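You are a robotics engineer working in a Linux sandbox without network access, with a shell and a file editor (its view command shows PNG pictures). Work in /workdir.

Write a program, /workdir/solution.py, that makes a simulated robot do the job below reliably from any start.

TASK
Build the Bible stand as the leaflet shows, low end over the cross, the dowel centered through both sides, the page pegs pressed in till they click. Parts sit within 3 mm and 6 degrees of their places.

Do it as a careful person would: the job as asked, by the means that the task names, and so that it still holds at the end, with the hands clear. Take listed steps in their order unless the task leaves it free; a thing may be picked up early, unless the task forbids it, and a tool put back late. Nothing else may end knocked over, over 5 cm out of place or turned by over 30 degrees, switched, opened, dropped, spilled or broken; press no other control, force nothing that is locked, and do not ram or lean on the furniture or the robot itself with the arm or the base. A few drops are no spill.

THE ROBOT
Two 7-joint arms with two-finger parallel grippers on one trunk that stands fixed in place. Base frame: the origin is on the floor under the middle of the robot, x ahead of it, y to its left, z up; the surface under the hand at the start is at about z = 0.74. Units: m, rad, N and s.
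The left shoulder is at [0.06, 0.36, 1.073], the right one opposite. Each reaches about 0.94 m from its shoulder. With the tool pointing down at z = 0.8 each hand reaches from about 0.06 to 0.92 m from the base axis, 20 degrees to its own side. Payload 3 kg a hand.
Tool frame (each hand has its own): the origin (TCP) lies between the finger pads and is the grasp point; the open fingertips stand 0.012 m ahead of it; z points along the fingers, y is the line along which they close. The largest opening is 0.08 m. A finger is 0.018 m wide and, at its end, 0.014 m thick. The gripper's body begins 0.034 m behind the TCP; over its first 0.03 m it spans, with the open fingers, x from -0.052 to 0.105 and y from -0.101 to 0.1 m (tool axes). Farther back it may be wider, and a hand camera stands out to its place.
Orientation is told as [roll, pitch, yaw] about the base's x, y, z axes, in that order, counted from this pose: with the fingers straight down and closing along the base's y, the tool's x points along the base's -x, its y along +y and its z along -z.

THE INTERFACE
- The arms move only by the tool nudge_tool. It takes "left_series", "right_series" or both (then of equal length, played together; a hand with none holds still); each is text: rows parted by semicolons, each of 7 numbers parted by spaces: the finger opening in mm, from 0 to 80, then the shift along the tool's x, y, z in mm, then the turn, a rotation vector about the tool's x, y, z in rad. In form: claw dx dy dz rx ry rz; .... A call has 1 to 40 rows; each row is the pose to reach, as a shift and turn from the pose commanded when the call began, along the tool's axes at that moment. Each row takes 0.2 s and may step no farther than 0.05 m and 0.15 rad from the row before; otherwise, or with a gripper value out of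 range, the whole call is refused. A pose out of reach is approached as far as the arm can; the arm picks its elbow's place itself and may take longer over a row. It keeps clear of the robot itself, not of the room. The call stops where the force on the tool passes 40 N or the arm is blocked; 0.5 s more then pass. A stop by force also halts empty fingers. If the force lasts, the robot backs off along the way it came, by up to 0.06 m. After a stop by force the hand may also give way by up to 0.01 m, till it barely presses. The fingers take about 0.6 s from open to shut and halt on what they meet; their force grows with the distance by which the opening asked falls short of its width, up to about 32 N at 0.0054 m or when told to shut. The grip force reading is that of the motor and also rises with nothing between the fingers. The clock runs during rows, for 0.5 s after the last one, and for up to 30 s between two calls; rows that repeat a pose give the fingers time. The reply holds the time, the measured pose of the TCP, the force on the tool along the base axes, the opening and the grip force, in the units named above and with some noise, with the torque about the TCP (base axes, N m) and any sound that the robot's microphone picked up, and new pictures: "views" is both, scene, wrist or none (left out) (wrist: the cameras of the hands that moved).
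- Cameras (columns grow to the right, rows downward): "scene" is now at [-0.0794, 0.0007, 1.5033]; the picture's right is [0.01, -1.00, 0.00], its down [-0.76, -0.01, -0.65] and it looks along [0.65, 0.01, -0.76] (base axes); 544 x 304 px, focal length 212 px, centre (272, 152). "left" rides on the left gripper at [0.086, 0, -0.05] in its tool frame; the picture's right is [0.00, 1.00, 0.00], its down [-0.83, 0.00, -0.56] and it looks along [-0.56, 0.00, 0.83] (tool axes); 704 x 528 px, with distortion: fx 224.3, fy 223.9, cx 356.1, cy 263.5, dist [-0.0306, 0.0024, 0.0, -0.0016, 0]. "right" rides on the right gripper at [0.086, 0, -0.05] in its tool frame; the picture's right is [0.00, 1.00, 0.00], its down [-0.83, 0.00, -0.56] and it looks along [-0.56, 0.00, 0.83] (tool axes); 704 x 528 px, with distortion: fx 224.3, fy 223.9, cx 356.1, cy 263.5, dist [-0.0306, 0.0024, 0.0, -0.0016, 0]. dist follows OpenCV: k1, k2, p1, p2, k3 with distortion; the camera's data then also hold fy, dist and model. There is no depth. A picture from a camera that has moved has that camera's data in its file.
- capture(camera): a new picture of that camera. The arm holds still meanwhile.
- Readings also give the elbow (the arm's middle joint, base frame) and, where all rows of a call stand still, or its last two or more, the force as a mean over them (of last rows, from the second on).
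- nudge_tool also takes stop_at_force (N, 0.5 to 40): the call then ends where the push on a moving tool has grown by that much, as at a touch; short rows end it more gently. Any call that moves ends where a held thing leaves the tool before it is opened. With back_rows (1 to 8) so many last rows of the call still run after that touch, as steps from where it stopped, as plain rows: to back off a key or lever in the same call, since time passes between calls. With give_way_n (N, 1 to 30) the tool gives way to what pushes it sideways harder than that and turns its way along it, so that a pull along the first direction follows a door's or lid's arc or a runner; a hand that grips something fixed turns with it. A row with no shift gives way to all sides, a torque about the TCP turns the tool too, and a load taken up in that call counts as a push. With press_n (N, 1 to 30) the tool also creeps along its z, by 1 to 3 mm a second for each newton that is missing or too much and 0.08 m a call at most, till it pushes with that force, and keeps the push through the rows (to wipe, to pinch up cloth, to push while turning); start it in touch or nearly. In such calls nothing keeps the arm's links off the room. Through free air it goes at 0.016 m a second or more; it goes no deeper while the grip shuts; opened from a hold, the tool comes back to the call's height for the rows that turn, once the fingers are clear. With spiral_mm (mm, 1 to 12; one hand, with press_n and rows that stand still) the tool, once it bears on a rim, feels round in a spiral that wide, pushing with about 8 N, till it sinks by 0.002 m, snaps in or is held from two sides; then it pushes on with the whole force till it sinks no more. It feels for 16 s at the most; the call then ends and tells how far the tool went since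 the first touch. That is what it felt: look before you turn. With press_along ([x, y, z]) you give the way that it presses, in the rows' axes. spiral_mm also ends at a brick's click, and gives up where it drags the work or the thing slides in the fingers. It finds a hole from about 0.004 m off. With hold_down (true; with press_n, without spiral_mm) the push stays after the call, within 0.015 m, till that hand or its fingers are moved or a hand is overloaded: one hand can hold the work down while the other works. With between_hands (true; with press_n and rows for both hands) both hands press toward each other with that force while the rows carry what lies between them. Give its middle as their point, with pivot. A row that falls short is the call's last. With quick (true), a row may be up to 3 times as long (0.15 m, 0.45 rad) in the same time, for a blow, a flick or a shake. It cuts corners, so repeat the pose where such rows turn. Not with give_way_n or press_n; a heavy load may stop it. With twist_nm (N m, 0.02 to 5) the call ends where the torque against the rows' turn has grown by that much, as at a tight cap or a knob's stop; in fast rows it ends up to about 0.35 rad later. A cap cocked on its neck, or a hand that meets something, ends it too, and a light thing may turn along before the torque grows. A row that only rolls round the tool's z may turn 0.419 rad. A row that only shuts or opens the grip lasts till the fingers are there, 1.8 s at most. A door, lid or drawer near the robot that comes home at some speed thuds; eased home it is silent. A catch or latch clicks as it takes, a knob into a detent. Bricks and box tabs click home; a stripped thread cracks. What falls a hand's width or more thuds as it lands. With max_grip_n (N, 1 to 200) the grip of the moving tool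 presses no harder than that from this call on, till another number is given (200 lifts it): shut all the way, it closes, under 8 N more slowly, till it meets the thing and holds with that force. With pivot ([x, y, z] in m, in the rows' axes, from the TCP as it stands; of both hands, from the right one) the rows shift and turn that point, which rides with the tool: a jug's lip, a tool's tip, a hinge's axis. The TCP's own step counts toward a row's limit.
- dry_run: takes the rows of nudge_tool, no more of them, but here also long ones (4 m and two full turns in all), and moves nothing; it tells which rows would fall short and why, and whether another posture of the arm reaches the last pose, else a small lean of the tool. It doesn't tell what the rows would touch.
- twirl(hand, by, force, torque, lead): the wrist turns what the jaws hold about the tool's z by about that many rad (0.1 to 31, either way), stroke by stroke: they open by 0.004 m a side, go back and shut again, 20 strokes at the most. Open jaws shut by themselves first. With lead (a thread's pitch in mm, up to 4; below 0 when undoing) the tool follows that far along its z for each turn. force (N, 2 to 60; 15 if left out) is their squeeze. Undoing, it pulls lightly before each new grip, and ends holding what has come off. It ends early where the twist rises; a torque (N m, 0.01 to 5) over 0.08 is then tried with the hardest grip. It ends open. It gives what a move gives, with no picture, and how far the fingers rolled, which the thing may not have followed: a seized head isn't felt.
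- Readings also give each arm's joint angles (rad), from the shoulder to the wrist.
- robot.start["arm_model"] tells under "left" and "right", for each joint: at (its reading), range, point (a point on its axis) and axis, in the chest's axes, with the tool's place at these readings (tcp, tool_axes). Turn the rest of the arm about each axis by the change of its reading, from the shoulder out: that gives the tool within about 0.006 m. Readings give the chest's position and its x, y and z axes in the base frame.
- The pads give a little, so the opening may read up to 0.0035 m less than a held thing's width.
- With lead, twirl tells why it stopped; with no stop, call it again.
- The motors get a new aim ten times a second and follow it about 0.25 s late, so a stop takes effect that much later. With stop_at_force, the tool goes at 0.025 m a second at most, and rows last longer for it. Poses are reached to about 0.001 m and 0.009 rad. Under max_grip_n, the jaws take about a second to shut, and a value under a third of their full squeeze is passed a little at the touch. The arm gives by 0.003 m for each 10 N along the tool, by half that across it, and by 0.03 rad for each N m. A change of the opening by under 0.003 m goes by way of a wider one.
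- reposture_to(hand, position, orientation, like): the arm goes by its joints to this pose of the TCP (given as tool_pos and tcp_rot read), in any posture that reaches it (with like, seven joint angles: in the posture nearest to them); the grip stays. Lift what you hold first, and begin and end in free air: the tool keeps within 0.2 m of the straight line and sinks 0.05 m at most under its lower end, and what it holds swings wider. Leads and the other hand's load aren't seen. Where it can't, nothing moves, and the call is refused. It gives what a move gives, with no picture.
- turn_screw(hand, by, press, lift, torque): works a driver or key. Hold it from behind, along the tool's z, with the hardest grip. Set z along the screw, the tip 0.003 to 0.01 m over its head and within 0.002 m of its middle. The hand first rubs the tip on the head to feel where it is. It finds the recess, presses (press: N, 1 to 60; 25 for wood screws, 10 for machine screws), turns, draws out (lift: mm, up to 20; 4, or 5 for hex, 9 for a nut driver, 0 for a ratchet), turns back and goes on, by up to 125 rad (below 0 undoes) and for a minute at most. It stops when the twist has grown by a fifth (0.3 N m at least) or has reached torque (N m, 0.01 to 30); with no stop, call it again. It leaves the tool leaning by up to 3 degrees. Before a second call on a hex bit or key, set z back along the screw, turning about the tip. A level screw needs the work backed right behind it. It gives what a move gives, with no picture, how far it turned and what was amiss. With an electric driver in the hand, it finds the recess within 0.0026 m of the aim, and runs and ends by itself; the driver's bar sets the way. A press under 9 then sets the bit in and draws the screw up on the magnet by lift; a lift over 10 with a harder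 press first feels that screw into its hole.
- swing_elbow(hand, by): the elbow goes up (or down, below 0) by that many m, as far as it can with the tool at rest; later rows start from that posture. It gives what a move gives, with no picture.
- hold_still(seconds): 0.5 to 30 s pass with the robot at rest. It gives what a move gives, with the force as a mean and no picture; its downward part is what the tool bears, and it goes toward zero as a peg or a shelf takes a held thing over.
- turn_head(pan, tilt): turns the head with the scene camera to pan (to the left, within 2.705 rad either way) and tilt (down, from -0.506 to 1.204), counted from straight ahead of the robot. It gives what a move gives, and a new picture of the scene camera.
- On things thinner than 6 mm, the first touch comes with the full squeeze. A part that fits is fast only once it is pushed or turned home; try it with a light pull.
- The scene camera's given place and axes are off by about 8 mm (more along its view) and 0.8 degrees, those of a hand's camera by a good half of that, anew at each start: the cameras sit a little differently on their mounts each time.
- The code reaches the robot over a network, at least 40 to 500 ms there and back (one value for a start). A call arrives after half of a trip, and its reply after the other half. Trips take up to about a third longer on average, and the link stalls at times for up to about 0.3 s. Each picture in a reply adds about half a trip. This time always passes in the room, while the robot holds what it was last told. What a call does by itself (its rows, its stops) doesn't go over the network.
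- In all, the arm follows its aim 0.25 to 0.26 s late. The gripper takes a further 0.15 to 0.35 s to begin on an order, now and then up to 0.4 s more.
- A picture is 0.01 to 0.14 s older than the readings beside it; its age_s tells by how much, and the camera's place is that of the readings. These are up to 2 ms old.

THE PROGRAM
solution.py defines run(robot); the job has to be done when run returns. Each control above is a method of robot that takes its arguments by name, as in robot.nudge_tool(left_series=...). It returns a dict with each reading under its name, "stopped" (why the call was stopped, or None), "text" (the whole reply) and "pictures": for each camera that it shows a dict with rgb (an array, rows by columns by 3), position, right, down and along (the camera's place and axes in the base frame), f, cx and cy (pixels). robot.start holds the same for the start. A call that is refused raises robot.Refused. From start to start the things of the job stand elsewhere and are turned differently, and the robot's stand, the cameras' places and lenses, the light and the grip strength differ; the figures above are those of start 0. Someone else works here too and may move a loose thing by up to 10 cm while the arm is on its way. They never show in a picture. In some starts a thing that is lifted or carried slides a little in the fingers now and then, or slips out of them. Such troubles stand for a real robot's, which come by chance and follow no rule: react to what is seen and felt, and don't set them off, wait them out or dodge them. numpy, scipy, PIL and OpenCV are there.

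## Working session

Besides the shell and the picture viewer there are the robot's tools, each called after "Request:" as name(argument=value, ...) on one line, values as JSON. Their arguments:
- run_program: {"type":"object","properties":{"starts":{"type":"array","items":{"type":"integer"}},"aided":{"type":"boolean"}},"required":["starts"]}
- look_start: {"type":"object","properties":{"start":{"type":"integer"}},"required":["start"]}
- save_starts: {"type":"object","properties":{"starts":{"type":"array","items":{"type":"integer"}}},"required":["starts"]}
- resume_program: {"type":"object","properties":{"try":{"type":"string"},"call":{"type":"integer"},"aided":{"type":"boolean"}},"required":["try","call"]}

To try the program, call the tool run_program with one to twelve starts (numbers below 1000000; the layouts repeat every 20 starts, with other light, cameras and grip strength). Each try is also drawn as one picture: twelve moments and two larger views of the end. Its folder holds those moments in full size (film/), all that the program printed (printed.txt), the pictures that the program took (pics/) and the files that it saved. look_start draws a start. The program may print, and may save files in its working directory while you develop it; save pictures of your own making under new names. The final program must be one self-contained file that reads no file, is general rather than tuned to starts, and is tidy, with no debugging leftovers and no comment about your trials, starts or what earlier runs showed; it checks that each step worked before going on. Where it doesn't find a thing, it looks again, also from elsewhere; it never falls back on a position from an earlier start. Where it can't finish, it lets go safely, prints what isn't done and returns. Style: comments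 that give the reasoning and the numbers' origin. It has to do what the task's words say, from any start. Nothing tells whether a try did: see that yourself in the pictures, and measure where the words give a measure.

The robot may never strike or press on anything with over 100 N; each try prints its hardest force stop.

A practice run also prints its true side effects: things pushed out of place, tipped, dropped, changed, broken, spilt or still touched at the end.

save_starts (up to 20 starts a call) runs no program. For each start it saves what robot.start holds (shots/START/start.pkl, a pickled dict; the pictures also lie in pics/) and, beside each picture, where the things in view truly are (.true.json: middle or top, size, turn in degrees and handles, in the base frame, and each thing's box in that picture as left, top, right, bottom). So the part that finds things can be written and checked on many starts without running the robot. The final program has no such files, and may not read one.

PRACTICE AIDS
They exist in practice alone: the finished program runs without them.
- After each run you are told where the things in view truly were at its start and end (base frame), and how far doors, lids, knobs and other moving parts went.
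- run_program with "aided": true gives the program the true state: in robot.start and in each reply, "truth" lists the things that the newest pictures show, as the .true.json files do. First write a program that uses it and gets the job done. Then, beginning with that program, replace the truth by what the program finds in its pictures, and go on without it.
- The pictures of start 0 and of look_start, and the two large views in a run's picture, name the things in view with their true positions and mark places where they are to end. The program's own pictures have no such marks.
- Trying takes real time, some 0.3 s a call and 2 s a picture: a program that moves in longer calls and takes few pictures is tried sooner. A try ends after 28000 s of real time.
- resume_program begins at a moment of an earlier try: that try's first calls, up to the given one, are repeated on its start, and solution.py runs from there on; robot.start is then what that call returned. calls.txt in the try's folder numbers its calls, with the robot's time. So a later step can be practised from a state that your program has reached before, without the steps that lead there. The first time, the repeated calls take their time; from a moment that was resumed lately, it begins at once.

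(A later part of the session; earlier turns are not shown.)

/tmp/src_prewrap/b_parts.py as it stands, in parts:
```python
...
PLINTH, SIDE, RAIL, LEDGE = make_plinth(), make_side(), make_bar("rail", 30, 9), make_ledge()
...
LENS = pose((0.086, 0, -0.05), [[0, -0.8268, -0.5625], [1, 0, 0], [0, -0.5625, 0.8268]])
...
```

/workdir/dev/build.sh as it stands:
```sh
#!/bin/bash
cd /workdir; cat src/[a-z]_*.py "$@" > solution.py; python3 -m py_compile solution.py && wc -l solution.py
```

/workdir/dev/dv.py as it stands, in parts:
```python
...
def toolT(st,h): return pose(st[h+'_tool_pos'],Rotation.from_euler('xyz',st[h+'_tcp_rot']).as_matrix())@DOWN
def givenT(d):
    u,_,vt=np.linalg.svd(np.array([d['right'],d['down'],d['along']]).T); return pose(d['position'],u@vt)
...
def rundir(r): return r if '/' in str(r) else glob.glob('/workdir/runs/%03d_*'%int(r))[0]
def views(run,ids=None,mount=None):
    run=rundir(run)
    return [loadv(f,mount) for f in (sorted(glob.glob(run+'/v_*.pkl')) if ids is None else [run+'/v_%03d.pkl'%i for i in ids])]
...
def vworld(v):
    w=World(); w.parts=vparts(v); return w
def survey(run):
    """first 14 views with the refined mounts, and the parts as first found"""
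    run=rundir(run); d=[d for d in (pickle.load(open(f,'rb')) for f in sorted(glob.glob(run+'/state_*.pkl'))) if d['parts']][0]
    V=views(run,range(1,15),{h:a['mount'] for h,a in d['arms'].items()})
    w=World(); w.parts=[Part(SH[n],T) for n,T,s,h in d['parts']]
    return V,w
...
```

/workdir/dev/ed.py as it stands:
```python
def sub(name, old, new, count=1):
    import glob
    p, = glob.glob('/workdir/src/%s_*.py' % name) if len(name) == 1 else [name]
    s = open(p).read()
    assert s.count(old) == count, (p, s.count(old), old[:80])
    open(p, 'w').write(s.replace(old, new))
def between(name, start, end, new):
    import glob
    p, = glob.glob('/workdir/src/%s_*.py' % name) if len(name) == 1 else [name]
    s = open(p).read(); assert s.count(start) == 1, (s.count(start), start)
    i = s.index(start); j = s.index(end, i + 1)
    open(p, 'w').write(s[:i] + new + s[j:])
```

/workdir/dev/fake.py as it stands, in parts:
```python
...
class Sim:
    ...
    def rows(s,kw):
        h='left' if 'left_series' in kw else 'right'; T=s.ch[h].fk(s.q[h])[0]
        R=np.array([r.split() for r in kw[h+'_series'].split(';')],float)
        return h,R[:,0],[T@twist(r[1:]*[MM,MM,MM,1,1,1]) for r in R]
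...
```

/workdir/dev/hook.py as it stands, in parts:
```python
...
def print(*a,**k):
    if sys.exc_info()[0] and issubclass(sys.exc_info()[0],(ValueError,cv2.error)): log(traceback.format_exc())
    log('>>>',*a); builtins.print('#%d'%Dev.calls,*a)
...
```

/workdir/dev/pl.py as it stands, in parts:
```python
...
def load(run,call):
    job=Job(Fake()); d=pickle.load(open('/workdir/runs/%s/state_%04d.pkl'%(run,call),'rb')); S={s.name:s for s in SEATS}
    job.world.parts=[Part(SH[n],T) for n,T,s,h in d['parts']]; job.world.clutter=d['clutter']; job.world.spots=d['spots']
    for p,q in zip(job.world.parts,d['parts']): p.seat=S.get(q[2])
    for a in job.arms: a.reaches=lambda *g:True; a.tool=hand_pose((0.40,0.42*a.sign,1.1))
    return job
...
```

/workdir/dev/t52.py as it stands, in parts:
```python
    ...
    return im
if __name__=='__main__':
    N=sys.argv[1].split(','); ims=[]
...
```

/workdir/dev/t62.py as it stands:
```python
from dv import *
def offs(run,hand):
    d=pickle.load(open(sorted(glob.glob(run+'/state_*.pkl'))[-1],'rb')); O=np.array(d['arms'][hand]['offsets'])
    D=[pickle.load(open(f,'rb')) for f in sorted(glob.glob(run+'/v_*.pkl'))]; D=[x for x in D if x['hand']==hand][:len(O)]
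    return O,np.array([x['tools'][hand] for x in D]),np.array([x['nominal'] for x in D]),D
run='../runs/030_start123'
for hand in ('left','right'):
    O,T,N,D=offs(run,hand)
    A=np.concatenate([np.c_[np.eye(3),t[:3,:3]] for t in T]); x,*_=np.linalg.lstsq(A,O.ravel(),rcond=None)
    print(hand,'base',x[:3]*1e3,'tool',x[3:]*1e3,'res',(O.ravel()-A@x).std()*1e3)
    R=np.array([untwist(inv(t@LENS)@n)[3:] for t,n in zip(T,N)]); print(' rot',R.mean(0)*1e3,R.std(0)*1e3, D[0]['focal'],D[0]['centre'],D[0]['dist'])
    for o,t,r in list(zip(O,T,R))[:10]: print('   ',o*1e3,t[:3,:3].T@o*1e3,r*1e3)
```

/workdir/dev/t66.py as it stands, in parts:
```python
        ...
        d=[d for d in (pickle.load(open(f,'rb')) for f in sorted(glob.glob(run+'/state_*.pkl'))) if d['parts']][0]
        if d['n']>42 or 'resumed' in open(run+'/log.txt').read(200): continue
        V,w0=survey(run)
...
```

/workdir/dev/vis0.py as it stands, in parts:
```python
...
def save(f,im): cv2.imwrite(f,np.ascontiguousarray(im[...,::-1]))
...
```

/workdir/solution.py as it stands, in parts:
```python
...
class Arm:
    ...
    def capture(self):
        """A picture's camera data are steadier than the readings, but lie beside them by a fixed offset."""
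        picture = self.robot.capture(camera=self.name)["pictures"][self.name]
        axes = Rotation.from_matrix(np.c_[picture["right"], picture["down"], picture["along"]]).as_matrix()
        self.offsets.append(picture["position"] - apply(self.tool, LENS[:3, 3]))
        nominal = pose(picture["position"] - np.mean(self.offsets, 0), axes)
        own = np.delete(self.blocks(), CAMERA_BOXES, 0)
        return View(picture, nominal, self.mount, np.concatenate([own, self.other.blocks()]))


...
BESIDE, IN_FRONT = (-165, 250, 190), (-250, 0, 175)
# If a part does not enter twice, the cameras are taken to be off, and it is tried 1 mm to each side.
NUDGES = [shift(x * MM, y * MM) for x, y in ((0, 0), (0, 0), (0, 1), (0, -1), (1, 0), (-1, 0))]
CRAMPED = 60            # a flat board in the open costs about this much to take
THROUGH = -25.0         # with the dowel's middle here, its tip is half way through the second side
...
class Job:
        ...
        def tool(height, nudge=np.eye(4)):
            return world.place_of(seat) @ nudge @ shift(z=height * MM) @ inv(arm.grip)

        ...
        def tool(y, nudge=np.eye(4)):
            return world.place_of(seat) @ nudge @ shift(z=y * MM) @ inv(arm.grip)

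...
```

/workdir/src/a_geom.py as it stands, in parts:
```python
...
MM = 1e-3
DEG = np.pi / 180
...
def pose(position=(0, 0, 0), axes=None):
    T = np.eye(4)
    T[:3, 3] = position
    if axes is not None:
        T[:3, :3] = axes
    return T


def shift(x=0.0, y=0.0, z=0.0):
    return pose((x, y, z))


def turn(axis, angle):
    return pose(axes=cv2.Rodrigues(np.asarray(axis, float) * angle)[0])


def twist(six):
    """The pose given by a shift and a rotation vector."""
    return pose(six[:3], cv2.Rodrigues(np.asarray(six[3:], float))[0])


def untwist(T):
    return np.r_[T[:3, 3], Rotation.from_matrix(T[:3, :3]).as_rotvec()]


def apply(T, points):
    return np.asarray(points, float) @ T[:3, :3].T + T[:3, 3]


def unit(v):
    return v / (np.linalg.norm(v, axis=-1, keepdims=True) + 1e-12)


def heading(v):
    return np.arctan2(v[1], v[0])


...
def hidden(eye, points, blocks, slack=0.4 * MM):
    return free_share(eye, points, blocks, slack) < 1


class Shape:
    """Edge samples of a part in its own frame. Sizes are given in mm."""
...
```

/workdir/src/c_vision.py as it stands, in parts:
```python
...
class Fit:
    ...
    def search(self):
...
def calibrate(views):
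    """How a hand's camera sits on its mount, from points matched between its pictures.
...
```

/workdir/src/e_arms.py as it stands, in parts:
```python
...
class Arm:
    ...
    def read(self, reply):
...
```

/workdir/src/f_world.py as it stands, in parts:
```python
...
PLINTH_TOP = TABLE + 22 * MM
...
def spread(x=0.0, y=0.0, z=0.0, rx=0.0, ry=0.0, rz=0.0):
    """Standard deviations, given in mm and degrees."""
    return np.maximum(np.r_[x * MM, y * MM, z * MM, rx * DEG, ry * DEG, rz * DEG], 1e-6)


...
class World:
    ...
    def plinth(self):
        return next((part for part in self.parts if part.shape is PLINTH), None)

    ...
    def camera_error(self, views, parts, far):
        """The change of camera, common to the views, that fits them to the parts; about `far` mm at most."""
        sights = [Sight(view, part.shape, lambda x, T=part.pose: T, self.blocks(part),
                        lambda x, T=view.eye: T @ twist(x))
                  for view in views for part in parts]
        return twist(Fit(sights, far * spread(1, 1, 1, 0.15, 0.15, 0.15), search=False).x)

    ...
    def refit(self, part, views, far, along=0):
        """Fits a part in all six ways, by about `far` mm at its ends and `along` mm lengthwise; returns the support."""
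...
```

```bash
cd /workdir/dev; cat ../runs/029_start123/pics/000_left.json; echo; head -c 600 ../runs/029_start123/calls.txt; echo; ls ../runs/029_start123/pics | head -8; ls ../shots | tr '\n' ' '; python3 - <<'E'
import pickle
d=pickle.load(open('/workdir/shots/1/start.pkl','rb')); print(d.keys()); print({k:(v if k!='rgb' else 0) for k,v in d['pictures']['left'].items()}); print(d['text'][:1500])
E
cat > t63.py <<'E'
from dv import *
from t62 import offs
for run in sorted(glob.glob('../runs/02[456]_*')):
    out=[]
    for hand in ('left','right'):
        try: O,T,N,D=offs(run,hand)
        except Exception as e: continue
        O=O[:len(T)]
        A=np.concatenate([np.c_[np.eye(3),t[:3,:3]] for t in T]); x,*_=np.linalg.lstsq(A,O.ravel(),rcond=None)
        R=np.array([untwist(inv(t@LENS)@n)[3:] for t,n in zip(T,N)])
        out+=[hand[0],'base',(x[:3]*1e3).round(1),'tool',(x[3:]*1e3).round(1),'rot',(R.mean(0)*1e3).round(1)]
    print(run[-11:],*out)
E
sed -i 's/^run=/if __name__=="__main__":\n  run=/; ' t62.py; python3 - <<'E'
s=open('/workdir/dev/t62.py').read(); s=s[:s.index('if __name__')]; open('/workdir/dev/t62.py','w').write(s)
E
python3 t63.py
```

```text
{"position": [0.4363, 0.2196, 1.0435], "right": [-0.0011, 1.0, -0.0011], "down": [0.8282, 0.0015, 0.5605], "along": [0.5605, -0.0003, -0.8282], "f": 224.3, "cx": 356.1, "cy": 263.5, "fy": 223.9, "dist": [-0.0306, 0.0024, 0.0, -0.0016, 0], "model": "radial", "age_s": 0.038}
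1 2.6 s nudge_tool
2 5.0 s nudge_tool
3 6.9 s nudge_tool
4 7.0 s capture
5 10.6 s nudge_tool
6 10.6 s capture
7 13.0 s nudge_tool
8 13.1 s capture
9 16.7 s nudge_tool
10 16.7 s capture
11 18.9 s nudge_tool
12 19.0 s capture
13 21.8 s nudge_tool
14 21.9 s capture
15 24.1 s nudge_tool
16 24.1 s capture
17 27.3 s nudge_tool
18 31.0 s nudge_tool
19 31.1 s capture
20 34.7 s nudge_tool
21 34.7 s capture
22 37.0 s nudge_tool
23 37.0 s capture
24 40.6 s nudge_tool
25 40.6 s capture
26 42.9 s nudge_tool
27 42.9 s capture
28 45.7 s nudge_tool
29 45.8 s capture
30 48.0 s nudge_tool
31 48.0 s capture
32 5
000_left.json
000_left.png
000_right.json
000_right.png
000_scene.json
000_scene.png
005_left.json
005_left.png
0 1 10 11 12 13 14 15 16 17 18 19 2 3 4 5 6 7 8 9 dict_keys(['stopped', 'text', 't', 'left_tool_pos', 'left_tcp_rot', 'left_wrist_force', 'left_ft_torque', 'left_gripper_width', 'left_gripper_force', 'left_joint angles', 'left_elbow', 'right_tool_pos', 'right_tcp_rot', 'right_wrist_force', 'right_ft_torque', 'right_gripper_width', 'right_gripper_force', 'right_joint angles', 'right_elbow', 'chest position', 'chest axes', 'head pan, tilt', 'pictures', 'arm_model'])
{'position': array([0.3702, 0.2611, 1.0966]), 'right': array([-6.e-04,  1.e+00, -1.e-04]), 'down': array([8.276e-01, 5.000e-04, 5.613e-01]), 'along': array([ 5.613e-01,  2.000e-04, -8.276e-01]), 'f': 224.3, 'cx': 356.1, 'cy': 263.5, 'fy': 223.9, 'dist': array([-0.0306,  0.0024,  0.    , -0.0016,  0.    ]), 'model': 'radial', 'age_s': 0.12, 'rgb': 0}
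t: 0.0
left_tool_pos: [0.4551, 0.2614, 1.0476]
left_tcp_rot: [0.0, 0.0, 0.0]
left_wrist_force: [-1.3, -0.4, 0.3]
left_ft_torque: [0.01, -0.03, -0.01]
left_gripper_width: 0.0799
left_gripper_force: 0.0
left_joint angles: [0.101, -0.403, 0.138, 2.55, 0.065, 0.993, 0.194]
left_elbow: [0.0106, 0.3527, 1.3945]
right_tool_pos: [0.5898, -0.2378, 1.0815]
right_tcp_rot: [-0.001, 0.0, 0.0]
right_wrist_force: [-0.3, 0.7, -0.6]
right_ft_torque: [0.01, -0.03, -0.02]
right_gripper_width: 0.08
right_gripper_force: 0.0
right_joint angles: [0.145, -0.019, 0.08, 2.065, 0.002, 1.096, 0.225]
right_elbow: [0.1296, -0.3426, 1.3932]
chest position: [0.0, -0.0, 1.0729]
chest axes: [[1.0, 0.0004, 0.0], [-0.0004, 1.0, 0.0], [0.0, 0.0, 1.0]]
head pan, tilt: [0.183, 0.927]
024_start14 l base [ 0.4 -0.  -0.4] tool [ 0.2  0.  -0.4] rot [-0.2 -0.2  0. ] r base [-1.   0.7  0.1] tool [ 0.2 -0.  -0.4] rot [-0.2 -0.2  0. ]
024_start22 l base [-0.6 -0.1 -0.5] tool [ 0.2 -0.  -0.4] rot [ 0.9 -0.2  0.5] r base [ 1.7 -0.3  0.1] tool [ 0.2  0.  -0.4] rot [0.2 0.  0.9]
024_start26 l base [-0.2 -0.5 -0.4] tool [ 0.2 -0.  -0.3] rot [ 0.1  0.8 -0.4] r base [1.1 1.1 0.2] tool [ 0.2 -0.  -0.3] rot [-0.2  0.6 -0.6]
024_start30 l base [ 0.1 -0.4 -0.4] tool [ 0.2 -0.  -0.4] rot [ 0.8 -0.8  2.1] r base [0.3 1.4 0.1] tool [ 0.2  0.  -0.4] rot [ 0.2 -0.6  2.3]
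024_start39 l base [-0.3 -0.3 -0.4] tool [ 0.1 -0.  -0.5] rot [ 1.4  0.3 -0.2] r base [1.2 0.4 0. ] tool [ 0.2  0.1 -0.5] rot [0.5 0.7 0.4]
024_start41 l base [ 0.4 -0.3 -0.4] tool [ 0.2  0.  -0.4] rot [-0.6 -0.1  1. ] r base [-0.7  1.2  0. ] tool [ 0.2 -0.  -0.5] rot [-0.7 -1.  -0. ]
024_start43 l base [-0.4  0.3 -0.5] tool [ 0.2  0.  -0.4] rot [ 1.6 -0.6 -0.6] r base [ 0.8 -1.6  0.1] tool [ 0.1  0.  -0.4] rot [1.3 0.8 0.7]
024_start44 l base [ 0.4  0.3 -0.2] tool [ 0.2 -0.  -0.3] rot [-0.3  0.2 -1.1] r base [-1.2 -0.2  0.2] tool [ 0.2  0.  -0.3] rot [-0.  -0.1 -1.2]
024_start47 l base [ 0.2 -0.3 -0.2] tool [ 0.2 -0.  -0.2] rot [ 0.3 -1.1 -0.3] r base [-0.1  1.2  0.2] tool [ 0.2  0.  -0.3] rot [ 0.9 -0.5  0.1]
024_start49 l base [-0.5  0.1 -0.7] tool [ 0.6  0.  -0.4] rot [-0.3 -0.3 -1. ] r base [ 1.1 -0.9  0.3] tool [ 0.3  0.1 -0.2] rot [ 1.2 -0.  -0.6]
024_start51 l base [-0.4 -0.3 -0.4] tool [ 0.2 -0.  -0.3] rot [-0.4 -1.2  0.8] r base [1.5 0.5 0.2] tool [ 0.2 -0.  -0.3] rot [ 0.2 -1.2  0.7]
/024_start8 l base [-0.4  0.3 -0.6] tool [ 0.2  0.  -0.5] rot [ 0.6  0.7 -0.4] r base [ 0.8 -1.4 -0. ] tool [ 0.2 -0.  -0.5] rot [-0.2  1.1 -0.1]
025_start14 l base [ 0.4 -0.1 -0.5] tool [ 0.2  0.1 -0.4] rot [-0.3 -0.2  0.2] r base [-0.9  0.6 -0. ] tool [ 0.2  0.1 -0.5] rot [ 0.2 -0.3 -0. ]
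025_start26 l base [-0.3 -0.5 -0.5] tool [ 0.1  0.  -0.4] rot [ 0.2  0.8 -0.4] r base [1.1 1.1 0. ] tool [ 0.2 -0.  -0.5] rot [-0.3  0.7 -0.6]
025_start30 l base [ 0.1 -0.5 -0.4] tool [ 0.2 -0.  -0.3] rot [ 1.1 -1.2  2. ] r base [0.4 1.4 0.1] tool [ 0.3  0.  -0.4] rot [-0.2 -1.1  2.3]
025_start47 l base [ 0.1 -0.4 -0.5] tool [ 0.2  0.  -0.5] rot [ 0.1 -1.  -0.6] r base [-0.1  1.1  0. ] tool [ 0.1  0.1 -0.4] rot [ 1.5 -0.4  0.2]
025_start52 l base [-0.4 -0.  -0.3] tool [ 0.2  0.  -0.4] rot [-0.7  0.4  0.4] r base [ 1.  -0.4  0.2] tool [ 0.3  0.  -0.3] rot [-0.6 -0.3 -0.5]
025_start53 l base [-0.6  0.2 -0.6] tool [ 0.2  0.  -0.5] rot [ 1.9  0.8 -0.3] r base [ 1.3 -1.3  0.2] tool [ 0.2  0.1 -0.3] rot [-0.2  1.5  0.9]
025_start55 l base [-0.  -0.4 -0.3] tool [ 0.2  0.  -0.3] rot [ 1.7 -0.1 -1.9] r base [0.5 1.2 0.1] tool [ 0.3  0.  -0.3] rot [1.4 2.  0.2]
025_start56 l base [-0.3 -0.5 -0.5] tool [ 0.2 -0.  -0.3] rot [-0.1  1.  -1.8] r base [1.2 1.2 0.2] tool [ 0.2 -0.  -0.3] rot [-0.   0.9 -1.9]
025_start57 l base [-0.4 -0.4 -0.4] tool [ 0.2  0.  -0.3] rot [-0.8 -0.  -1.4] r base [1.5 0.5 0.5] tool [ 0.3  0.1 -0.1] rot [ 0.8  0.2 -1.6]
025_start58 l base [-0.2 -0.6 -0.4] tool [ 0.2  0.1 -0.2] rot [-0.2  0.2 -0.9] r base [ 0.9  1.5 -0.1] tool [ 0.2  0.  -0.6] rot [ 0.4  0.2 -0.9]
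025_start60 l base [-0.2 -0.4 -0.4] tool [ 0.2  0.  -0.4] rot [-0.6 -1.  -1.8] r base [ 0.8  0.9 -0. ] tool [ 0.2  0.  -0.5] rot [ 1.9 -0.3 -1.3]
025_start65 l base [-0.   0.6 -0.4] tool [ 0.2  0.1 -0.3] rot [ 0.3 -0.6 -0.3] r base [-0.7 -1.4  0.1] tool [ 0.2 -0.  -0.4] rot [ 0.9 -0.1  0.1]
026_start56 l base [-0.2 -0.5 -0.5] tool [ 0.2 -0.  -0.4] rot [ 0.1  1.4 -1.4] r base [ 1.3  1.2 -0. ] tool [ 0.2 -0.  -0.5] rot [ 0.   1.3 -1.7]
026_start61 l base [ 0.4  0.2 -0.3] tool [ 0.2  0.1 -0.3] rot [-0.1 -0.3 -0.2] r base [-1.3  0.1 -0. ] tool [ 0.2 -0.  -0.5] rot [ 0.4 -0.2 -0.1]
026_start62 l base [ 0.4  0.3 -0.3] tool [ 0.2  0.  -0.3] rot [ 0.4 -0.1 -0.2] r base [-1.4 -0.1 -0.1] tool [ 0.2  0.  -0.6] rot [0.7 0.3 0. ]
026_start63 l base [-0.1  0.4 -0.2] tool [ 0.2 -0.  -0.2] rot [-0.9  0.1 -0.2] r base [-0.2 -1.2  0. ] tool [ 0.2  0.  -0.4] rot [-0.2 -0.6 -0.6]
026_start64 l base [-0.4 -0.3 -0.3] tool [ 0.2  0.  -0.4] rot [-0.1 -0.5  0.6] r base [1.2 0.4 0.3] tool [ 0.2  0.  -0.3] rot [ 0.1 -0.5  0.4]
026_start66 l base [ 0.5  0.3 -0.3] tool [ 0.2  0.  -0.2] rot [ 0.4  1.4 -0.8] r base [-1.5 -0.4  0. ] tool [ 0.2  0.  -0.4] rot [-0.5  1.1 -0.7]
026_start67 l base [-0.5  0.3 -0.5] tool [ 0.2  0.  -0.4] rot [-1.4  0.9  0.1] r base [ 0.9 -1.5  0.2] tool [ 0.1  0.  -0.3] rot [-0.8 -0.7 -1.4]
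026_start68 l base [-0.1  0.4 -0.6] tool [-1.3  0.1  1.6] rot [ 0.4 -1.2 -0.1] r base [-0.5 -1.2 -0. ] tool [ 0.2  0.  -0.5] rot [ 1.3 -0.6  0.4]
026_start69 l base [ 0.5 -0.1 -0.6] tool [ 0.2  0.  -0.5] rot [ 0.8 -0.6 -0. ] r base [-1.3  0.7  0.1] tool [ 0.2  0.  -0.5] rot [0.9 0.1 0.8]
026_start71 l base [ 0.3 -0.2 -0. ] tool [ 0.2  0.  -0.1] rot [ 0.8 -0.8 -0.4] r base [-0.5  1.   0.3] tool [ 0.1  0.1 -0.3] rot [1.3 0.1 0.2]
026_start72 l base [-0.4  0.4 -0.4] tool [ 0.2  0.  -0.3] rot [ 1.1  1.1 -0.5] r base [ 0.4 -1.5  0.2] tool [ 0.2  0.1 -0.3] rot [-0.3  1.3  0. ]
026_start75 l base [ 0.5 -0.3 -0.7] tool [ 0.2  0.1 -0.6] rot [ 0.1 -0.7 -0.5] r base [-1.2  1.2 -0.1] tool [ 0.3  0.1 -0.6] rot [ 0.9 -0.2 -0.2]
```

```bash
cd /workdir/dev; cat > t64.py <<'E'
from dv import *
from t62 import offs
def fixed(run,ids):
    N={}
    for hand in ('left','right'):
        O,T,No,D=offs(run,hand); rows=[]
        ns=[int(f[-7:-4]) for f in sorted(glob.glob(run+'/v_*.pkl')) if pickle.load(open(f,'rb'))['hand']==hand]
        for o,t,n,i in zip(O,T,No,ns):
            rows.append(np.c_[np.eye(3),t[:3,:3],o]); A=np.concatenate(rows)
            off=A[-3:,:6]@np.linalg.lstsq(A[:,:6],A[:,6],rcond=None)[0]
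            N[i]=pose(apply(t,LENS[:3,3])+o-off,n[:3,:3])
    V=views(run,ids)
    for v in V: v.nominal=N[v.n]
    return V
def trial(run,V,later,tag):
    _,w=survey(run); M={}
    by={h:[v for v in V if v.hand==h] for h in ('left','right')}
    def remount(h,m,vs):
        M[h]=m
        for v in vs: v.eye=v.nominal@m
    for h in by: remount(h,calibrate(by[h]),by[h])
    print(tag,'sift',*[(untwist(M[h])*1e3).round(1) for h in M])
    for p in w.parts: w.refit(p,V,2)
    for _ in range(2):
        for h in by: remount(h,M[h]@w.camera_error(by[h],w.parts,1.0),by[h])
        s=[w.refit(p,V,1) for p in w.parts]
    print(tag,'fine',*[(untwist(M[h])*1e3).round(1) for h in M],'mean sup %.3f'%np.mean(s))
    f=lambda T:'%s %.2f'%((T[:2,3]*1e3).round(1),heading(T[:3,0])/DEG)
    print(tag,'plinth survey',f(w.plinth.pose),'truth',[(t['centre'],t['yaw']) for t in V[0].d['truth']+V[4].d['truth'] if 'plinth' in t['name']][:1])
    for v in later: v.eye=v.nominal@M[v.hand]
    for k in range(0,len(later),2):
        vs=later[k:k+2]; u=vworld(vs[1]); u.plinth.pose=w.plinth.pose
        fit=u.fit([u.plinth],vs,u.plinth.pose,spread(2,2,rz=1)); print(tag,'  watch',[v.n for v in vs],f(fit.motion@u.plinth.pose),'sup %.2f'%fit.support)
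if __name__=='__main__':
    run=rundir(sys.argv[1]); ids=[int(i) for i in sys.argv[2].split(',')]
    if 'o' in sys.argv[3]: trial(run,views(run,range(1,15)),views(run,ids),'old')
    if 'n' in sys.argv[3]: V=fixed(run,list(range(1,15))+ids); trial(run,V[:14],V[14:],'new')
E
(python3 t64.py ../runs/030_start123 17,18,19,20,21,22 o & python3 t64.py ../runs/030_start123 17,18,19,20,21,22 n > /tmp/n.txt; wait; cat /tmp/n.txt)
```

```text
old sift [-2.5  7.7 -1.9  6.6 -9.2 -2.5] [ 1.2 -4.7  6.3  4.5 -6.8 -5.1]
old fine [  0.1   8.7  -0.8   8.2 -11.5   0.1] [ 0.4 -4.1  6.5  4.5 -5.  -4.7] mean sup 0.628
old plinth survey [567.6 -68. ] 3.17 truth [([0.568, -0.067, 0.751], -86.0)]
old   watch [17, 18] [568.3 -65.4] 4.32 sup 0.63
old   watch [19, 20] [568.1 -65. ] 4.55 sup 0.62
old   watch [21, 22] [568.2 -65.3] 4.45 sup 0.66
new sift [-3.   5.3 -2.6  7.9 -7.3 -6.8] [ 1.3 -4.6  5.9  4.7 -6.9 -5. ]
new fine [-3.   5.6 -2.7  8.6 -7.6 -5.9] [ 0.9 -4.2  5.5  4.7 -5.9 -6.5] mean sup 0.730
new plinth survey [567.2 -67.1] 3.47 truth [([0.568, -0.067, 0.751], -86.0)]
new   watch [17, 18] [567.8 -65.8] 3.93 sup 0.76
new   watch [19, 20] [567.7 -65.5] 4.11 sup 0.71
new   watch [21, 22] [567.8 -65.8] 4.04 sup 0.77
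```

```bash
cd /workdir/dev; cat > t65.py <<'E'
from dv import *
from t64 import fixed
import re
_edges=Shape.edges; _hid=hidden
MODE='A'
def edges(self,eye):
    if self is not PLINTH or MODE=='A': return _edges(self,eye)
    point, tangent, n1, n2 = self.samples.transpose(1, 0, 2)
    look = unit(eye - point)
    facing = np.array([(look * n1).sum(1), (look * n2).sum(1)])
    middle, square = unit(n1 + n2), (n1 * n2).sum(1, keepdims=True)
    touch = unit(np.cross(tangent, look)); touch *= np.sign((touch * middle).sum(1, keepdims=True))
    out = np.where(facing.min(0)[:, None] > 0.05, middle, touch)
    convex = (np.cross(n1, n2) * tangent).sum(1, keepdims=True) > 0.1
    point = point + convex * self.rounding * (out - (n1 + n2) / (1 + square))
    keep = facing.max(0) > 0.12
    if MODE=='C': keep&=~(convex[:,0]&(facing.min(0)>0.05))
    point, tangent = point[keep], tangent[keep]
    keep = ~hidden(eye, point, self.blocks, 0.65*MM)
    return point[keep], tangent[keep]
Shape.edges=edges
def one(run):
    global MODE
    V,w=survey(run); L=open(run+'/log.txt').read()
    ids=eval(re.search(r'plinth\+0 v(\[.*?\])',L)[1]); later=views(run,ids)
    if '123' in run:
        A=fixed(run,list(range(1,15))+ids); V,later=A[:14],A[14:]
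        M={'left':twist(np.array([-3,5.6,-2.7,8.6,-7.6,-5.9])*1e-3),'right':twist(np.array([.9,-4.2,5.5,4.7,-5.9,-6.5])*1e-3)}
        for v in A: v.eye=v.nominal@M[v.hand]
    tr=[t for v in V for t in v.d['truth'] if 'plinth' in t['name']][0]; tr2=([t for v in later for t in v.d['truth'] if 'plinth' in t['name']] or [tr])[0]
    P0=w.plinth.pose; out=[]
    for MODE in 'ABC':
        w.plinth.pose=P0
        for far in (1.5,1): s=w.refit(w.plinth,V,far)
        u=vworld(later[1]); u.plinth.pose=w.plinth.pose if tr==tr2 else shift(*np.array(tr2['centre'])*[1,1,0],)@shift(z=PLINTH_TOP)@turn(Z,(tr2['yaw']+90)*DEG)
        fit=u.fit([u.plinth],later,u.plinth.pose,spread(2,2,rz=1)); W=fit.motion@u.plinth.pose
        e=lambda T,t:np.r_[(T[:2,3]-t['centre'][:2])*1e3,(heading(T[:3,0])/DEG-t['yaw'])%180-90]
        out.append(np.r_[e(w.plinth.pose,tr),s,e(W,tr2),fit.support])
    print(run[-8:],*[o.round(2) for o in out],flush=True); return out
runs=['../runs/030_start123']+sorted(glob.glob('../runs/02[56]_*'))
runs=runs[int(sys.argv[1])::2]
R=np.array([one(r) for r in runs]); np.save('/tmp/R%s.npy'%sys.argv[1],R)
E
(timeout 400 python3 t65.py 0 > /tmp/a0.txt 2>&1 & timeout 400 python3 t65.py 1 > /tmp/a1.txt 2>&1; wait); cat /tmp/a0.txt /tmp/a1.txt | cut -c1-200; python3 - <<'E'
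import numpy as np
np.set_printoptions(suppress=True,precision=2,linewidth=200)
R=np.concatenate([np.load('/tmp/R0.npy'),np.load('/tmp/R1.npy')]); print('mean\n',R.mean(0),'\nsd\n',R.std(0),'\nmin\n',R.min(0)); d=R[...,4:7]-R[...,:3]; print('watch-survey',d.mean(0),d.std(0),sep='\n')
E
```

```text
start123 [-0.76 -0.13 -0.53  0.78 -0.21  1.13 -0.08  0.76] [-1.   -0.12 -0.43  0.73 -0.27  0.96 -0.24  0.67] [-0.89 -0.13 -0.51  0.73 -0.21  0.99 -0.23  0.68]
_start26 [ 0.28  0.52 -0.46  0.87 -0.05  0.73 -0.28  0.83] [ 0.28  0.54 -0.41  0.84 -0.07  0.66 -0.34  0.79] [ 0.26  0.54 -0.43  0.85 -0.05  0.69 -0.31  0.79]
_start47 [-0.29 -0.05  0.31  0.85 -0.32  0.03  0.37  0.82] [-0.36 -0.03  0.35  0.81 -0.31  0.08  0.37  0.79] [-0.3  -0.04  0.32  0.82 -0.35  0.11  0.43  0.79]
_start53 [-0.2  -0.01 -0.09  0.75 -0.26  0.74  0.27  0.74] [-0.11  0.01 -0.03  0.72 -0.29  0.77  0.27  0.71] [-0.09  0.   -0.06  0.73 -0.27  0.75  0.26  0.71]
_start56 [ 0.81 -0.63 -0.43  0.82  0.56 -0.36 -0.28  0.69] [ 0.69 -0.61 -0.34  0.78  0.57 -0.42 -0.35  0.7 ] [ 0.71 -0.61 -0.38  0.79  0.56 -0.36 -0.28  0.68]
_start58 [ 0.2  -0.62 -0.48  0.83 -0.05 -0.24 -0.32  0.76] [ 0.15 -0.62 -0.41  0.81 -0.07 -0.25 -0.33  0.71] [ 0.19 -0.61 -0.45  0.82 -0.04 -0.25 -0.34  0.73]
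_start65 [-0.43 -0.72 -0.37  0.79 -0.19  0.01 -0.15  0.69] [-0.37 -0.67 -0.28  0.76 -0.22  0.06 -0.08  0.69] [-0.41 -0.69 -0.33  0.77 -0.2   0.04 -0.1   0.67]
_start61 [-0.43 -0.3  -0.1   0.82 -0.42  0.27  0.02  0.76] [-0.58 -0.3  -0.06  0.78 -0.45  0.27  0.03  0.74] [-0.47 -0.32 -0.09  0.78 -0.42  0.26  0.02  0.74]
_start63 [ 0.52 -0.16 -0.5   0.86 -0.04  0.03 -0.53  0.77] [ 0.46 -0.15 -0.42  0.83 -0.05  0.02 -0.52  0.79] [ 0.48 -0.14 -0.45  0.84 -0.05  0.04 -0.51  0.77]
_start66 [ 0.31  0.4  -0.47  0.85  0.06  0.46 -0.51  0.74] [ 0.31  0.44 -0.4   0.8   0.07  0.46 -0.52  0.72] [ 0.29  0.42 -0.43  0.82  0.06  0.46 -0.5   0.72]
_start68 [-0.02 -0.54  0.17  0.82 -0.16 -0.33  0.17  0.7 ] [-0.12 -0.48  0.24  0.79 -0.17 -0.33  0.19  0.69] [-0.06 -0.5   0.2   0.79 -0.17 -0.32  0.18  0.7 ]
_start71 [-0.48 -0.07 -0.24  0.86 -0.16  0.17 -0.26  0.8 ] [-0.59 -0.08 -0.15  0.83 -0.24  0.21 -0.18  0.76] [-0.49 -0.05 -0.19  0.85 -0.18  0.2  -0.22  0.79]
_start75 [-0.14  0.01  0.28  0.85 -0.14  0.89  0.7   0.78] [-0.09  0.02  0.31  0.83 -0.18  0.72  0.46  0.76] [-0.08  0.    0.28  0.83 -0.16  0.73  0.48  0.74]
_start14 [ 0.49 -0.54  0.34  0.81  0.39 -0.04  0.47  0.75] [ 0.51 -0.54  0.42  0.78  0.38 -0.06  0.47  0.77] [ 0.49 -0.54  0.37  0.79  0.39 -0.06  0.46  0.74]
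_start30 [-0.29 -0.15 -0.34  0.79 -0.38 -0.23 -0.29  0.78] [-0.48 -0.13 -0.26  0.75 -0.44 -0.21 -0.24  0.76] [-0.28 -0.11 -0.29  0.76 -0.39 -0.21 -0.26  0.77]
_start52 [ 0.36 -0.65  0.05  0.8   0.05 -0.07  0.16  0.71] [ 0.43 -0.64  0.15  0.77  0.07 -0.1   0.17  0.67] [ 0.43 -0.65  0.11  0.77  0.07 -0.11  0.12  0.69]
_start55 [-0.66 -0.34  0.26  0.79 -0.06  1.22  1.15  0.65] [-0.6  -0.33  0.29  0.76 -0.07  1.18  1.09  0.66] [-0.64 -0.36  0.25  0.76 -0.06  1.24  1.2   0.66]
_start57 [-0.12 -0.55  0.08  0.83 -0.27  0.03  0.11  0.64] [-0.29 -0.53  0.15  0.78 -0.27 -0.14 -0.05  0.64] [-0.21 -0.54  0.11  0.79 -0.28  0.01  0.09  0.63]
_start60 [-0.6  -1.32 -0.21  0.85 -0.65 -0.83 -0.07  0.77] [-0.79 -1.3  -0.14  0.81 -0.68 -0.85 -0.08  0.77] [-0.63 -1.3  -0.15  0.82 -0.66 -0.83 -0.06  0.75]
_start56 [ 0.67 -0.57 -0.41  0.81  0.34  0.09 -0.39  0.66] [ 0.54 -0.56 -0.35  0.78  0.36  0.05 -0.42  0.68] [ 0.56 -0.57 -0.38  0.78  0.35  0.08 -0.4   0.66]
_start62 [-0.4  -0.61 -0.09  0.85 -0.26 -0.34 -0.03  0.75] [-0.42 -0.6  -0.05  0.8  -0.36 -0.3   0.07  0.72] [-0.42 -0.61 -0.09  0.81 -0.27 -0.32 -0.    0.73]
_start64 [-0.16 -0.65  0.13  0.79 -0.2  -0.08  0.14  0.6 ] [-0.34 -0.66  0.2   0.76 -0.18 -0.21  0.03  0.57] [-0.21 -0.66  0.17  0.77 -0.2  -0.1   0.11  0.58]
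_start67 [ 0.59 -0.16  0.16  0.83  0.29  0.23  0.44  0.85] [ 0.59 -0.16  0.25  0.79  0.3   0.19  0.43  0.79] [ 0.67 -0.15  0.19  0.81  0.31  0.22  0.42  0.8 ]
_start69 [-0.28  0.16  0.18  0.82 -0.21  0.74  0.3   0.78] [-0.28  0.18  0.22  0.78 -0.25  0.73  0.32  0.78] [-0.25  0.16  0.17  0.79 -0.21  0.74  0.3   0.78]
_start72 [-0.28 -0.07  0.11  0.82 -0.54  0.4   0.21  0.64] [-0.21 -0.05  0.17  0.79 -0.54  0.36  0.23  0.62] [-0.26 -0.05  0.15  0.8  -0.53  0.39  0.19  0.64]
mean
 [[-0.05 -0.31 -0.11  0.82 -0.11  0.19  0.05  0.74]
 [-0.11 -0.3  -0.04  0.79 -0.13  0.15  0.03  0.72]
 [-0.06 -0.3  -0.08  0.8  -0.12  0.17  0.04  0.72]] 
sd
 [[0.44 0.39 0.29 0.03 0.28 0.49 0.39 0.06]
 [0.46 0.39 0.28 0.03 0.29 0.47 0.37 0.06]
 [0.44 0.39 0.28 0.03 0.28 0.47 0.38 0.06]] 
min
 [[-0.76 -1.32 -0.53  0.75 -0.65 -0.83 -0.53  0.6 ]
 [-1.   -1.3  -0.43  0.72 -0.68 -0.85 -0.52  0.57]
 [-0.89 -1.3  -0.51  0.73 -0.66 -0.83 -0.51  0.58]]
watch-survey
[[-0.06  0.5   0.16]
 [-0.03  0.45  0.07]
 [-0.05  0.47  0.12]]
[[0.27 0.36 0.2 ]
 [0.28 0.34 0.19]
 [0.27 0.35 0.2 ]]
```

```bash
cd /workdir/dev; cat > e.py <<'E'
from ed import *
sub('e','''        """A picture's camera data are steadier than the readings, but lie beside them by a fixed offset."""
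''','''        """A picture's camera data are steadier than the readings, but lie beside them.

        Part of that offset stands still in the room and part rides with the tool; both are fitted to all pictures.
        """
''')
sub('e','''        self.offsets.append(picture["position"] - apply(self.tool, LENS[:3, 3]))
        nominal = pose(picture["position"] - np.mean(self.offsets, 0), axes)
''','''        self.offsets.append(np.c_[np.eye(3), self.tool[:3, :3], picture["position"] - apply(self.tool, LENS[:3, 3])])
        rows = np.concatenate(self.offsets)
        offset = rows[-3:, :6] @ np.linalg.lstsq(rows[:, :6], rows[:, 6], rcond=None)[0]
        nominal = pose(picture["position"] - offset, axes)
''')
E
python3 e.py; cd ..; dev/build.sh; diff solution.py dev/final_v1.py; for r in runs/02[56]_*; do echo -n "$(basename $r): "; awk '/^== /{name=$2" "$3; if(n)printf "%s ", n; n=0} /^    slide.*asked \[ *-?0\. +-?0\. +-(1[5-9]|2[0-9])\./{n++} END{print n}' $r/log.txt; done; grep -c "" runs/028*/calls.txt runs/029*/calls.txt | tr '\n' ' '
```

```text
1991 solution.py
995,998c995
<         """A picture's camera data are steadier than the readings, but lie beside them.
< 
<         Part of that offset stands still in the room and part rides with the tool; both are fitted to all pictures.
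<         """
---
>         """A picture's camera data are steadier than the readings, but lie beside them by a fixed offset."""
1001,1004c998,999
<         self.offsets.append(np.c_[np.eye(3), self.tool[:3, :3], picture["position"] - apply(self.tool, LENS[:3, 3])])
<         rows = np.concatenate(self.offsets)
<         offset = rows[-3:, :6] @ np.linalg.lstsq(rows[:, :6], rows[:, 6], rcond=None)[0]
<         nominal = pose(picture["position"] - offset, axes)
---
>         self.offsets.append(picture["position"] - apply(self.tool, LENS[:3, 3]))
>         nominal = pose(picture["position"] - np.mean(self.offsets, 0), axes)
025_start14: 1 1 1 1 1 1 1 1 0
025_start26: 2 1 1 1 1 1 1 1 0
025_start30: 3 1 1 1 1 1 1 1 0
025_start47: 1 1 1 1 1 1 1 1 0
025_start52: 2 1 1 1 1 1 1 0
025_start53: 1 1 1 1 1 1 1 1 0
025_start55: 1 1 1 1 1 1 1 1 0
025_start56: 1 2 1 1 0
025_start57: 1 1 1 1 1 1 1 1 0
025_start58: 1 1 1 2 1 1 1 1 0
025_start60: 1 1 1 1 1 1 1 1 0
025_start65: 1 2 1 1 1 1 1 1 0
026_start56: 1 1 1 1 1 1 1 1 0
026_start61: 1 3 1 1 1 1 1 1 0
026_start62: 1 4 1 1 1 1 1 1 0
026_start63: 1 1 1 1 1 1 1 0
026_start64: 1 1 1 1 1 1 1 1 0
026_start66: 2 4 1 1 1 1 1 0
026_start67: 1 1 1 1 1 1 1 1 0
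026_start68: 1 1 1 1 1 1 1 1 0
026_start69: 1 2 1 2 1 1 4 1 0
026_start71: 1 1 1 1 1 1 1 1 0
026_start72: 2 1 1 1 1 1 1 0
026_start75: 2 1 1 1 1 1 1 1 0
runs/028_start100/calls.txt:458 runs/028_start101/calls.txt:435 runs/028_start102/calls.txt:420 runs/028_start103/calls.txt:445 runs/028_start104/calls.txt:450 runs/028_start105/calls.txt:542 runs/028_start106/calls.txt:425 runs/028_start107/calls.txt:452 runs/028_start108/calls.txt:441 runs/028_start109/calls.txt:437 runs/028_start110/calls.txt:449 runs/028_start111/calls.txt:441 runs/029_start112/calls.txt:513 runs/029_start113/calls.txt:391 runs/029_start114/calls.txt:482 runs/029_start115/calls.txt:431 runs/029_start116/calls.txt:455 runs/029_start117/calls.txt:455 runs/029_start118/calls.txt:563 runs/029_start119/calls.txt:497 runs/029_start120/calls.txt:448 runs/029_start121/calls.txt:440 runs/029_start122/calls.txt:445 runs/029_start123/calls.txt:1414 
```

```bash
cd /workdir/dev; cat > t66.py <<'E'
from dv import *
import re
# for each side: where it ended up in its seat (as measured) and how far the first slide went
for run in sorted(glob.glob('../runs/02[56]_*')):
    L=open(run+'/log.txt').read(); out=[]
    for name in ('left side','right side'):
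        seg=L.split('== '+name)[1].split('\n== ')[0]
        out.append(re.findall(r'slide #\d+ \w+ asked \[ *-?0\. +-?0\. +-[\d.]+ *\] went \[ *(\S+) +(\S+) +(\S+?) *\]',seg))
    print(run[-11:],*[' | '.join(' '.join(x) for x in o).ljust(50) for o in out])
E
python3 t66.py
```

```text
025_start14 0.1 -0.4 -15.1                                     0.2 0.1 -15.8                                     
025_start26 -0.4 -0.1 -5.7 | 0.3 0.3 -12.5                     0.3 0.8 -15.3                                     
025_start30 1.3 -0.9 -4.1 | 1. -0.6 -4.1 | 0. 0.1 -14.         0.7 0.8 -14.4                                     
025_start47 0.9 0.7 -15.1                                      -1. 0.6 -14.5                                     
025_start52 0.1 0.1 -5. | -0.4 -0.4 -12.8                      -0.3 0.6 -15.7                                    
025_start53 0.2 -0.1 -16.7                                     0.3 -0.4 -15.4                                    
025_start55 0.8 -0.5 -16.5                                     -0.4 0.2 -15.3                                    
025_start56 -0.3 0.5 -14.4                                     -0.6 0.1 -3.1 | -0.8 -0.7 -15.4                   
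025_start57 -0.1 -0.2 -15.3                                    0.5 -0.1 -15.3                                    
025_start58 -0.1 0.4 -14.7                                     -0.1 0.4 -15.6                                    
025_start60 0.3 0. -14.7                                       0.2 0.6 -15.2                                     
025_start65 -0.5 -0.3 -15.2                                    -0.1 -0.8 -3.6 | 0.4 -0.9 -14.8                   
026_start56 -0.1 0.1 -14.8                                     0.3 0.6 -15.8                                     
026_start61 -0.3 0.8 -15.5                                     -0.2 0.3 -4.9 | -0.3 0.2 -3.1 | 0. -0.5 -13.9     
026_start62 -0.4 0.3 -15.5                                     -0.3 0.5 -4.7 | -0.3 -0.1 -1.6 | 0. 0. -0.2 | 0. 0.7 -14.6
026_start63 -0.2 -0.1 -14.5                                                                                      
026_start64 -0.1 0. -14.7                                      0.3 1.7 -28.                                      
026_start66 0. 0.2 -5.4 | -0.8 0.3 -12.3                       0.8 -0.5 -4.6 | 0. -0.6 -3.2 | 0.2 0.4 -0.5 | -0.5 0.1 -15.6
026_start67 0.1 0.1 -15.                                       0.2 0. -15.7                                      
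026_start68 0.3 0.2 -15.2                                      -0.4 -0.5 -15.                                    
026_start69 -0.4 0.7 -15.2                                     0.1 0. -5.3 | 0.3 -0.6 -13.3                      
026_start71 0.3 -0.5 -14.7                                     -0.7 0.3 -15.5                                    
026_start72 0. -0.4 -5.5 | 0.1 0.5 -13.                        -0.3 0.2 -14.4                                    
026_start75 1.1 -0.4 -3.7 | 0.9 -0.6 -13.4                     0.1 -0.2 -15.1                                    
```

```bash
cd /workdir/dev; cat > e.py <<'E'
from ed import *
sub('h','''# If a part does not enter twice, the cameras are taken to be off, and it is tried 1 mm to each side.
NUDGES = [shift(x * MM, y * MM) for x, y in ((0, 0), (0, 0), (0, 1), (0, -1), (1, 0), (-1, 0))]
''','''# If a part does not enter twice, the cameras are taken to be off, and it is tried 1 mm to each side, then 2 mm.
NUDGES = [shift(x * MM, y * MM) for x, y in ((0, 0), (0, 0), (0, 1), (0, -1), (1, 0), (-1, 0), (0, 2), (0, -2))]
''')
E
python3 e.py; cd ..; dev/build.sh; awk 'length>120' solution.py
```

```text
1991 solution.py
```

Request:
save_starts(starts=[124,125,126,127,128,129,130,131,132,133,134,135,136,137,138,139,140,141,142,143])

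```text
shots/124: start.pkl, pics/000_scene.true.json, pics/000_right.true.json, pics/000_left.true.json
shots/125: start.pkl, pics/000_scene.true.json, pics/000_right.true.json, pics/000_left.true.json
shots/126: start.pkl, pics/000_scene.true.json, pics/000_right.true.json, pics/000_left.true.json
shots/127: start.pkl, pics/000_scene.true.json, pics/000_right.true.json, pics/000_left.true.json
shots/128: start.pkl, pics/000_scene.true.json, pics/000_right.true.json, pics/000_left.true.json
shots/129: start.pkl, pics/000_scene.true.json, pics/000_right.true.json, pics/000_left.true.json
shots/130: start.pkl, pics/000_scene.true.json, pics/000_right.true.json, pics/000_left.true.json
shots/131: start.pkl, pics/000_scene.true.json, pics/000_right.true.json, pics/000_left.true.json
shots/132: start.pkl, pics/000_scene.true.json, pics/000_right.true.json, pics/000_left.true.json
shots/133: start.pkl, pics/000_scene.true.json, pics/000_right.true.json, pics/000_left.true.json
shots/134: start.pkl, pics/000_scene.true.json, pics/000_right.true.json, pics/000_left.true.json
shots/135: start.pkl, pics/000_scene.true.json, pics/000_right.true.json, pics/000_left.true.json
shots/136: start.pkl, pics/000_scene.true.json, pics/000_right.true.json, pics/000_left.true.json
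shots/137: start.pkl, pics/000_scene.true.json, pics/000_right.true.json, pics/000_left.true.json
shots/138: start.pkl, pics/000_scene.true.json, pics/000_right.true.json, pics/000_left.true.json
shots/139: start.pkl, pics/000_scene.true.json, pics/000_right.true.json, pics/000_left.true.json
shots/140: start.pkl, pics/000_scene.true.json, pics/000_right.true.json, pics/000_left.true.json
shots/141: start.pkl, pics/000_scene.true.json, pics/000_right.true.json, pics/000_left.true.json
shots/142: start.pkl, pics/000_scene.true.json, pics/000_right.true.json, pics/000_left.true.json
shots/143: start.pkl, pics/000_scene.true.json, pics/000_right.true.json, pics/000_left.true.json
```

```bash
cd /workdir/dev; cat > t67.py <<'E'
from dv import *
for s in sorted(int(p.split('/')[-1]) for p in glob.glob('../shots/*')):
    d=pickle.load(open('../shots/%d/start.pkl'%s,'rb')); out=[]; odd=False
    for h in ('left','right'):
        T=toolT(d,h); p=d['pictures'][h]; E=inv(T@LENS)@givenT(p); x=untwist(E)*1e3
        out+=[h[0],x.round(1),p['f']]; odd|=np.abs(x[:3]).max()>2.2 or np.abs(x[3:]).max()>5
    if odd or s in (124,125): print(s,*out,'ODD'*int(odd))
E
python3 t67.py
```

```text
10 l [ 0.7 -0.3  2.6 -0.7  1.4  0.7] 224.3 r [-1.8  0.1 -0.8 -1.1  1.9 -0.4] 224.3 ODD
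11 l [-0.4  0.1  2.3 -0.1  0.4 -0.9] 224.3 r [ 1.4  0.1 -0.4  0.   0.4 -1. ] 224.3 ODD
124 l [ 0.  -0.   0.4 -0.1  0.5  0.1] 224.3 r [-0.1 -0.8 -1.   1.1  0.4 -0.2] 224.3 
125 l [-0.1  0.3  0.6  1.1  0.3  0. ] 224.3 r [ 0.9 -1.4 -1.5  0.9  0.4  0.1] 224.3 
```

Request:
save_starts(starts=[144,145,146,147,148,149,150,151,152,153,154,155,156,157,158,159,160,161,162,163])

```text
shots/144: start.pkl, pics/000_scene.true.json, pics/000_right.true.json, pics/000_left.true.json
shots/145: start.pkl, pics/000_scene.true.json, pics/000_right.true.json, pics/000_left.true.json
shots/146: start.pkl, pics/000_scene.true.json, pics/000_right.true.json, pics/000_left.true.json
shots/147: start.pkl, pics/000_scene.true.json, pics/000_right.true.json, pics/000_left.true.json
shots/148: start.pkl, pics/000_scene.true.json, pics/000_right.true.json, pics/000_left.true.json
shots/149: start.pkl, pics/000_scene.true.json, pics/000_right.true.json, pics/000_left.true.json
shots/150: start.pkl, pics/000_scene.true.json, pics/000_right.true.json, pics/000_left.true.json
shots/151: start.pkl, pics/000_scene.true.json, pics/000_right.true.json, pics/000_left.true.json
shots/152: start.pkl, pics/000_scene.true.json, pics/000_right.true.json, pics/000_left.true.json
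shots/153: start.pkl, pics/000_scene.true.json, pics/000_right.true.json, pics/000_left.true.json
shots/154: start.pkl, pics/000_scene.true.json, pics/000_right.true.json, pics/000_left.true.json
shots/155: start.pkl, pics/000_scene.true.json, pics/000_right.true.json, pics/000_left.true.json
shots/156: start.pkl, pics/000_scene.true.json, pics/000_right.true.json, pics/000_left.true.json
shots/157: start.pkl, pics/000_scene.true.json, pics/000_right.true.json, pics/000_left.true.json
shots/158: start.pkl, pics/000_scene.true.json, pics/000_right.true.json, pics/000_left.true.json
shots/159: start.pkl, pics/000_scene.true.json, pics/000_right.true.json, pics/000_left.true.json
shots/160: start.pkl, pics/000_scene.true.json, pics/000_right.true.json, pics/000_left.true.json
shots/161: start.pkl, pics/000_scene.true.json, pics/000_right.true.json, pics/000_left.true.json
shots/162: start.pkl, pics/000_scene.true.json, pics/000_right.true.json, pics/000_left.true.json
shots/163: start.pkl, pics/000_scene.true.json, pics/000_right.true.json, pics/000_left.true.json
```

Request:
save_starts(starts=[164,165,166,167,168,169,170,171,172,173,174,175,176,177,178,179,180,181,182,183])

```text
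shots/164: start.pkl, pics/000_scene.true.json, pics/000_right.true.json, pics/000_left.true.json
shots/165: start.pkl, pics/000_scene.true.json, pics/000_right.true.json, pics/000_left.true.json
shots/166: start.pkl, pics/000_scene.true.json, pics/000_right.true.json, pics/000_left.true.json
shots/167: start.pkl, pics/000_scene.true.json, pics/000_right.true.json, pics/000_left.true.json
shots/168: start.pkl, pics/000_scene.true.json, pics/000_right.true.json, pics/000_left.true.json
shots/169: start.pkl, pics/000_scene.true.json, pics/000_right.true.json, pics/000_left.true.json
shots/170: start.pkl, pics/000_scene.true.json, pics/000_right.true.json, pics/000_left.true.json
shots/171: start.pkl, pics/000_scene.true.json, pics/000_right.true.json, pics/000_left.true.json
shots/172: start.pkl, pics/000_scene.true.json, pics/000_right.true.json, pics/000_left.true.json
shots/173: start.pkl, pics/000_scene.true.json, pics/000_right.true.json, pics/000_left.true.json
shots/174: start.pkl, pics/000_scene.true.json, pics/000_right.true.json, pics/000_left.true.json
shots/175: start.pkl, pics/000_scene.true.json, pics/000_right.true.json, pics/000_left.true.json
shots/176: start.pkl, pics/000_scene.true.json, pics/000_right.true.json, pics/000_left.true.json
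shots/177: start.pkl, pics/000_scene.true.json, pics/000_right.true.json, pics/000_left.true.json
shots/178: start.pkl, pics/000_scene.true.json, pics/000_right.true.json, pics/000_left.true.json
shots/179: start.pkl, pics/000_scene.true.json, pics/000_right.true.json, pics/000_left.true.json
shots/180: start.pkl, pics/000_scene.true.json, pics/000_right.true.json, pics/000_left.true.json
shots/181: start.pkl, pics/000_scene.true.json, pics/000_right.true.json, pics/000_left.true.json
shots/182: start.pkl, pics/000_scene.true.json, pics/000_right.true.json, pics/000_left.true.json
shots/183: start.pkl, pics/000_scene.true.json, pics/000_right.true.json, pics/000_left.true.json
```

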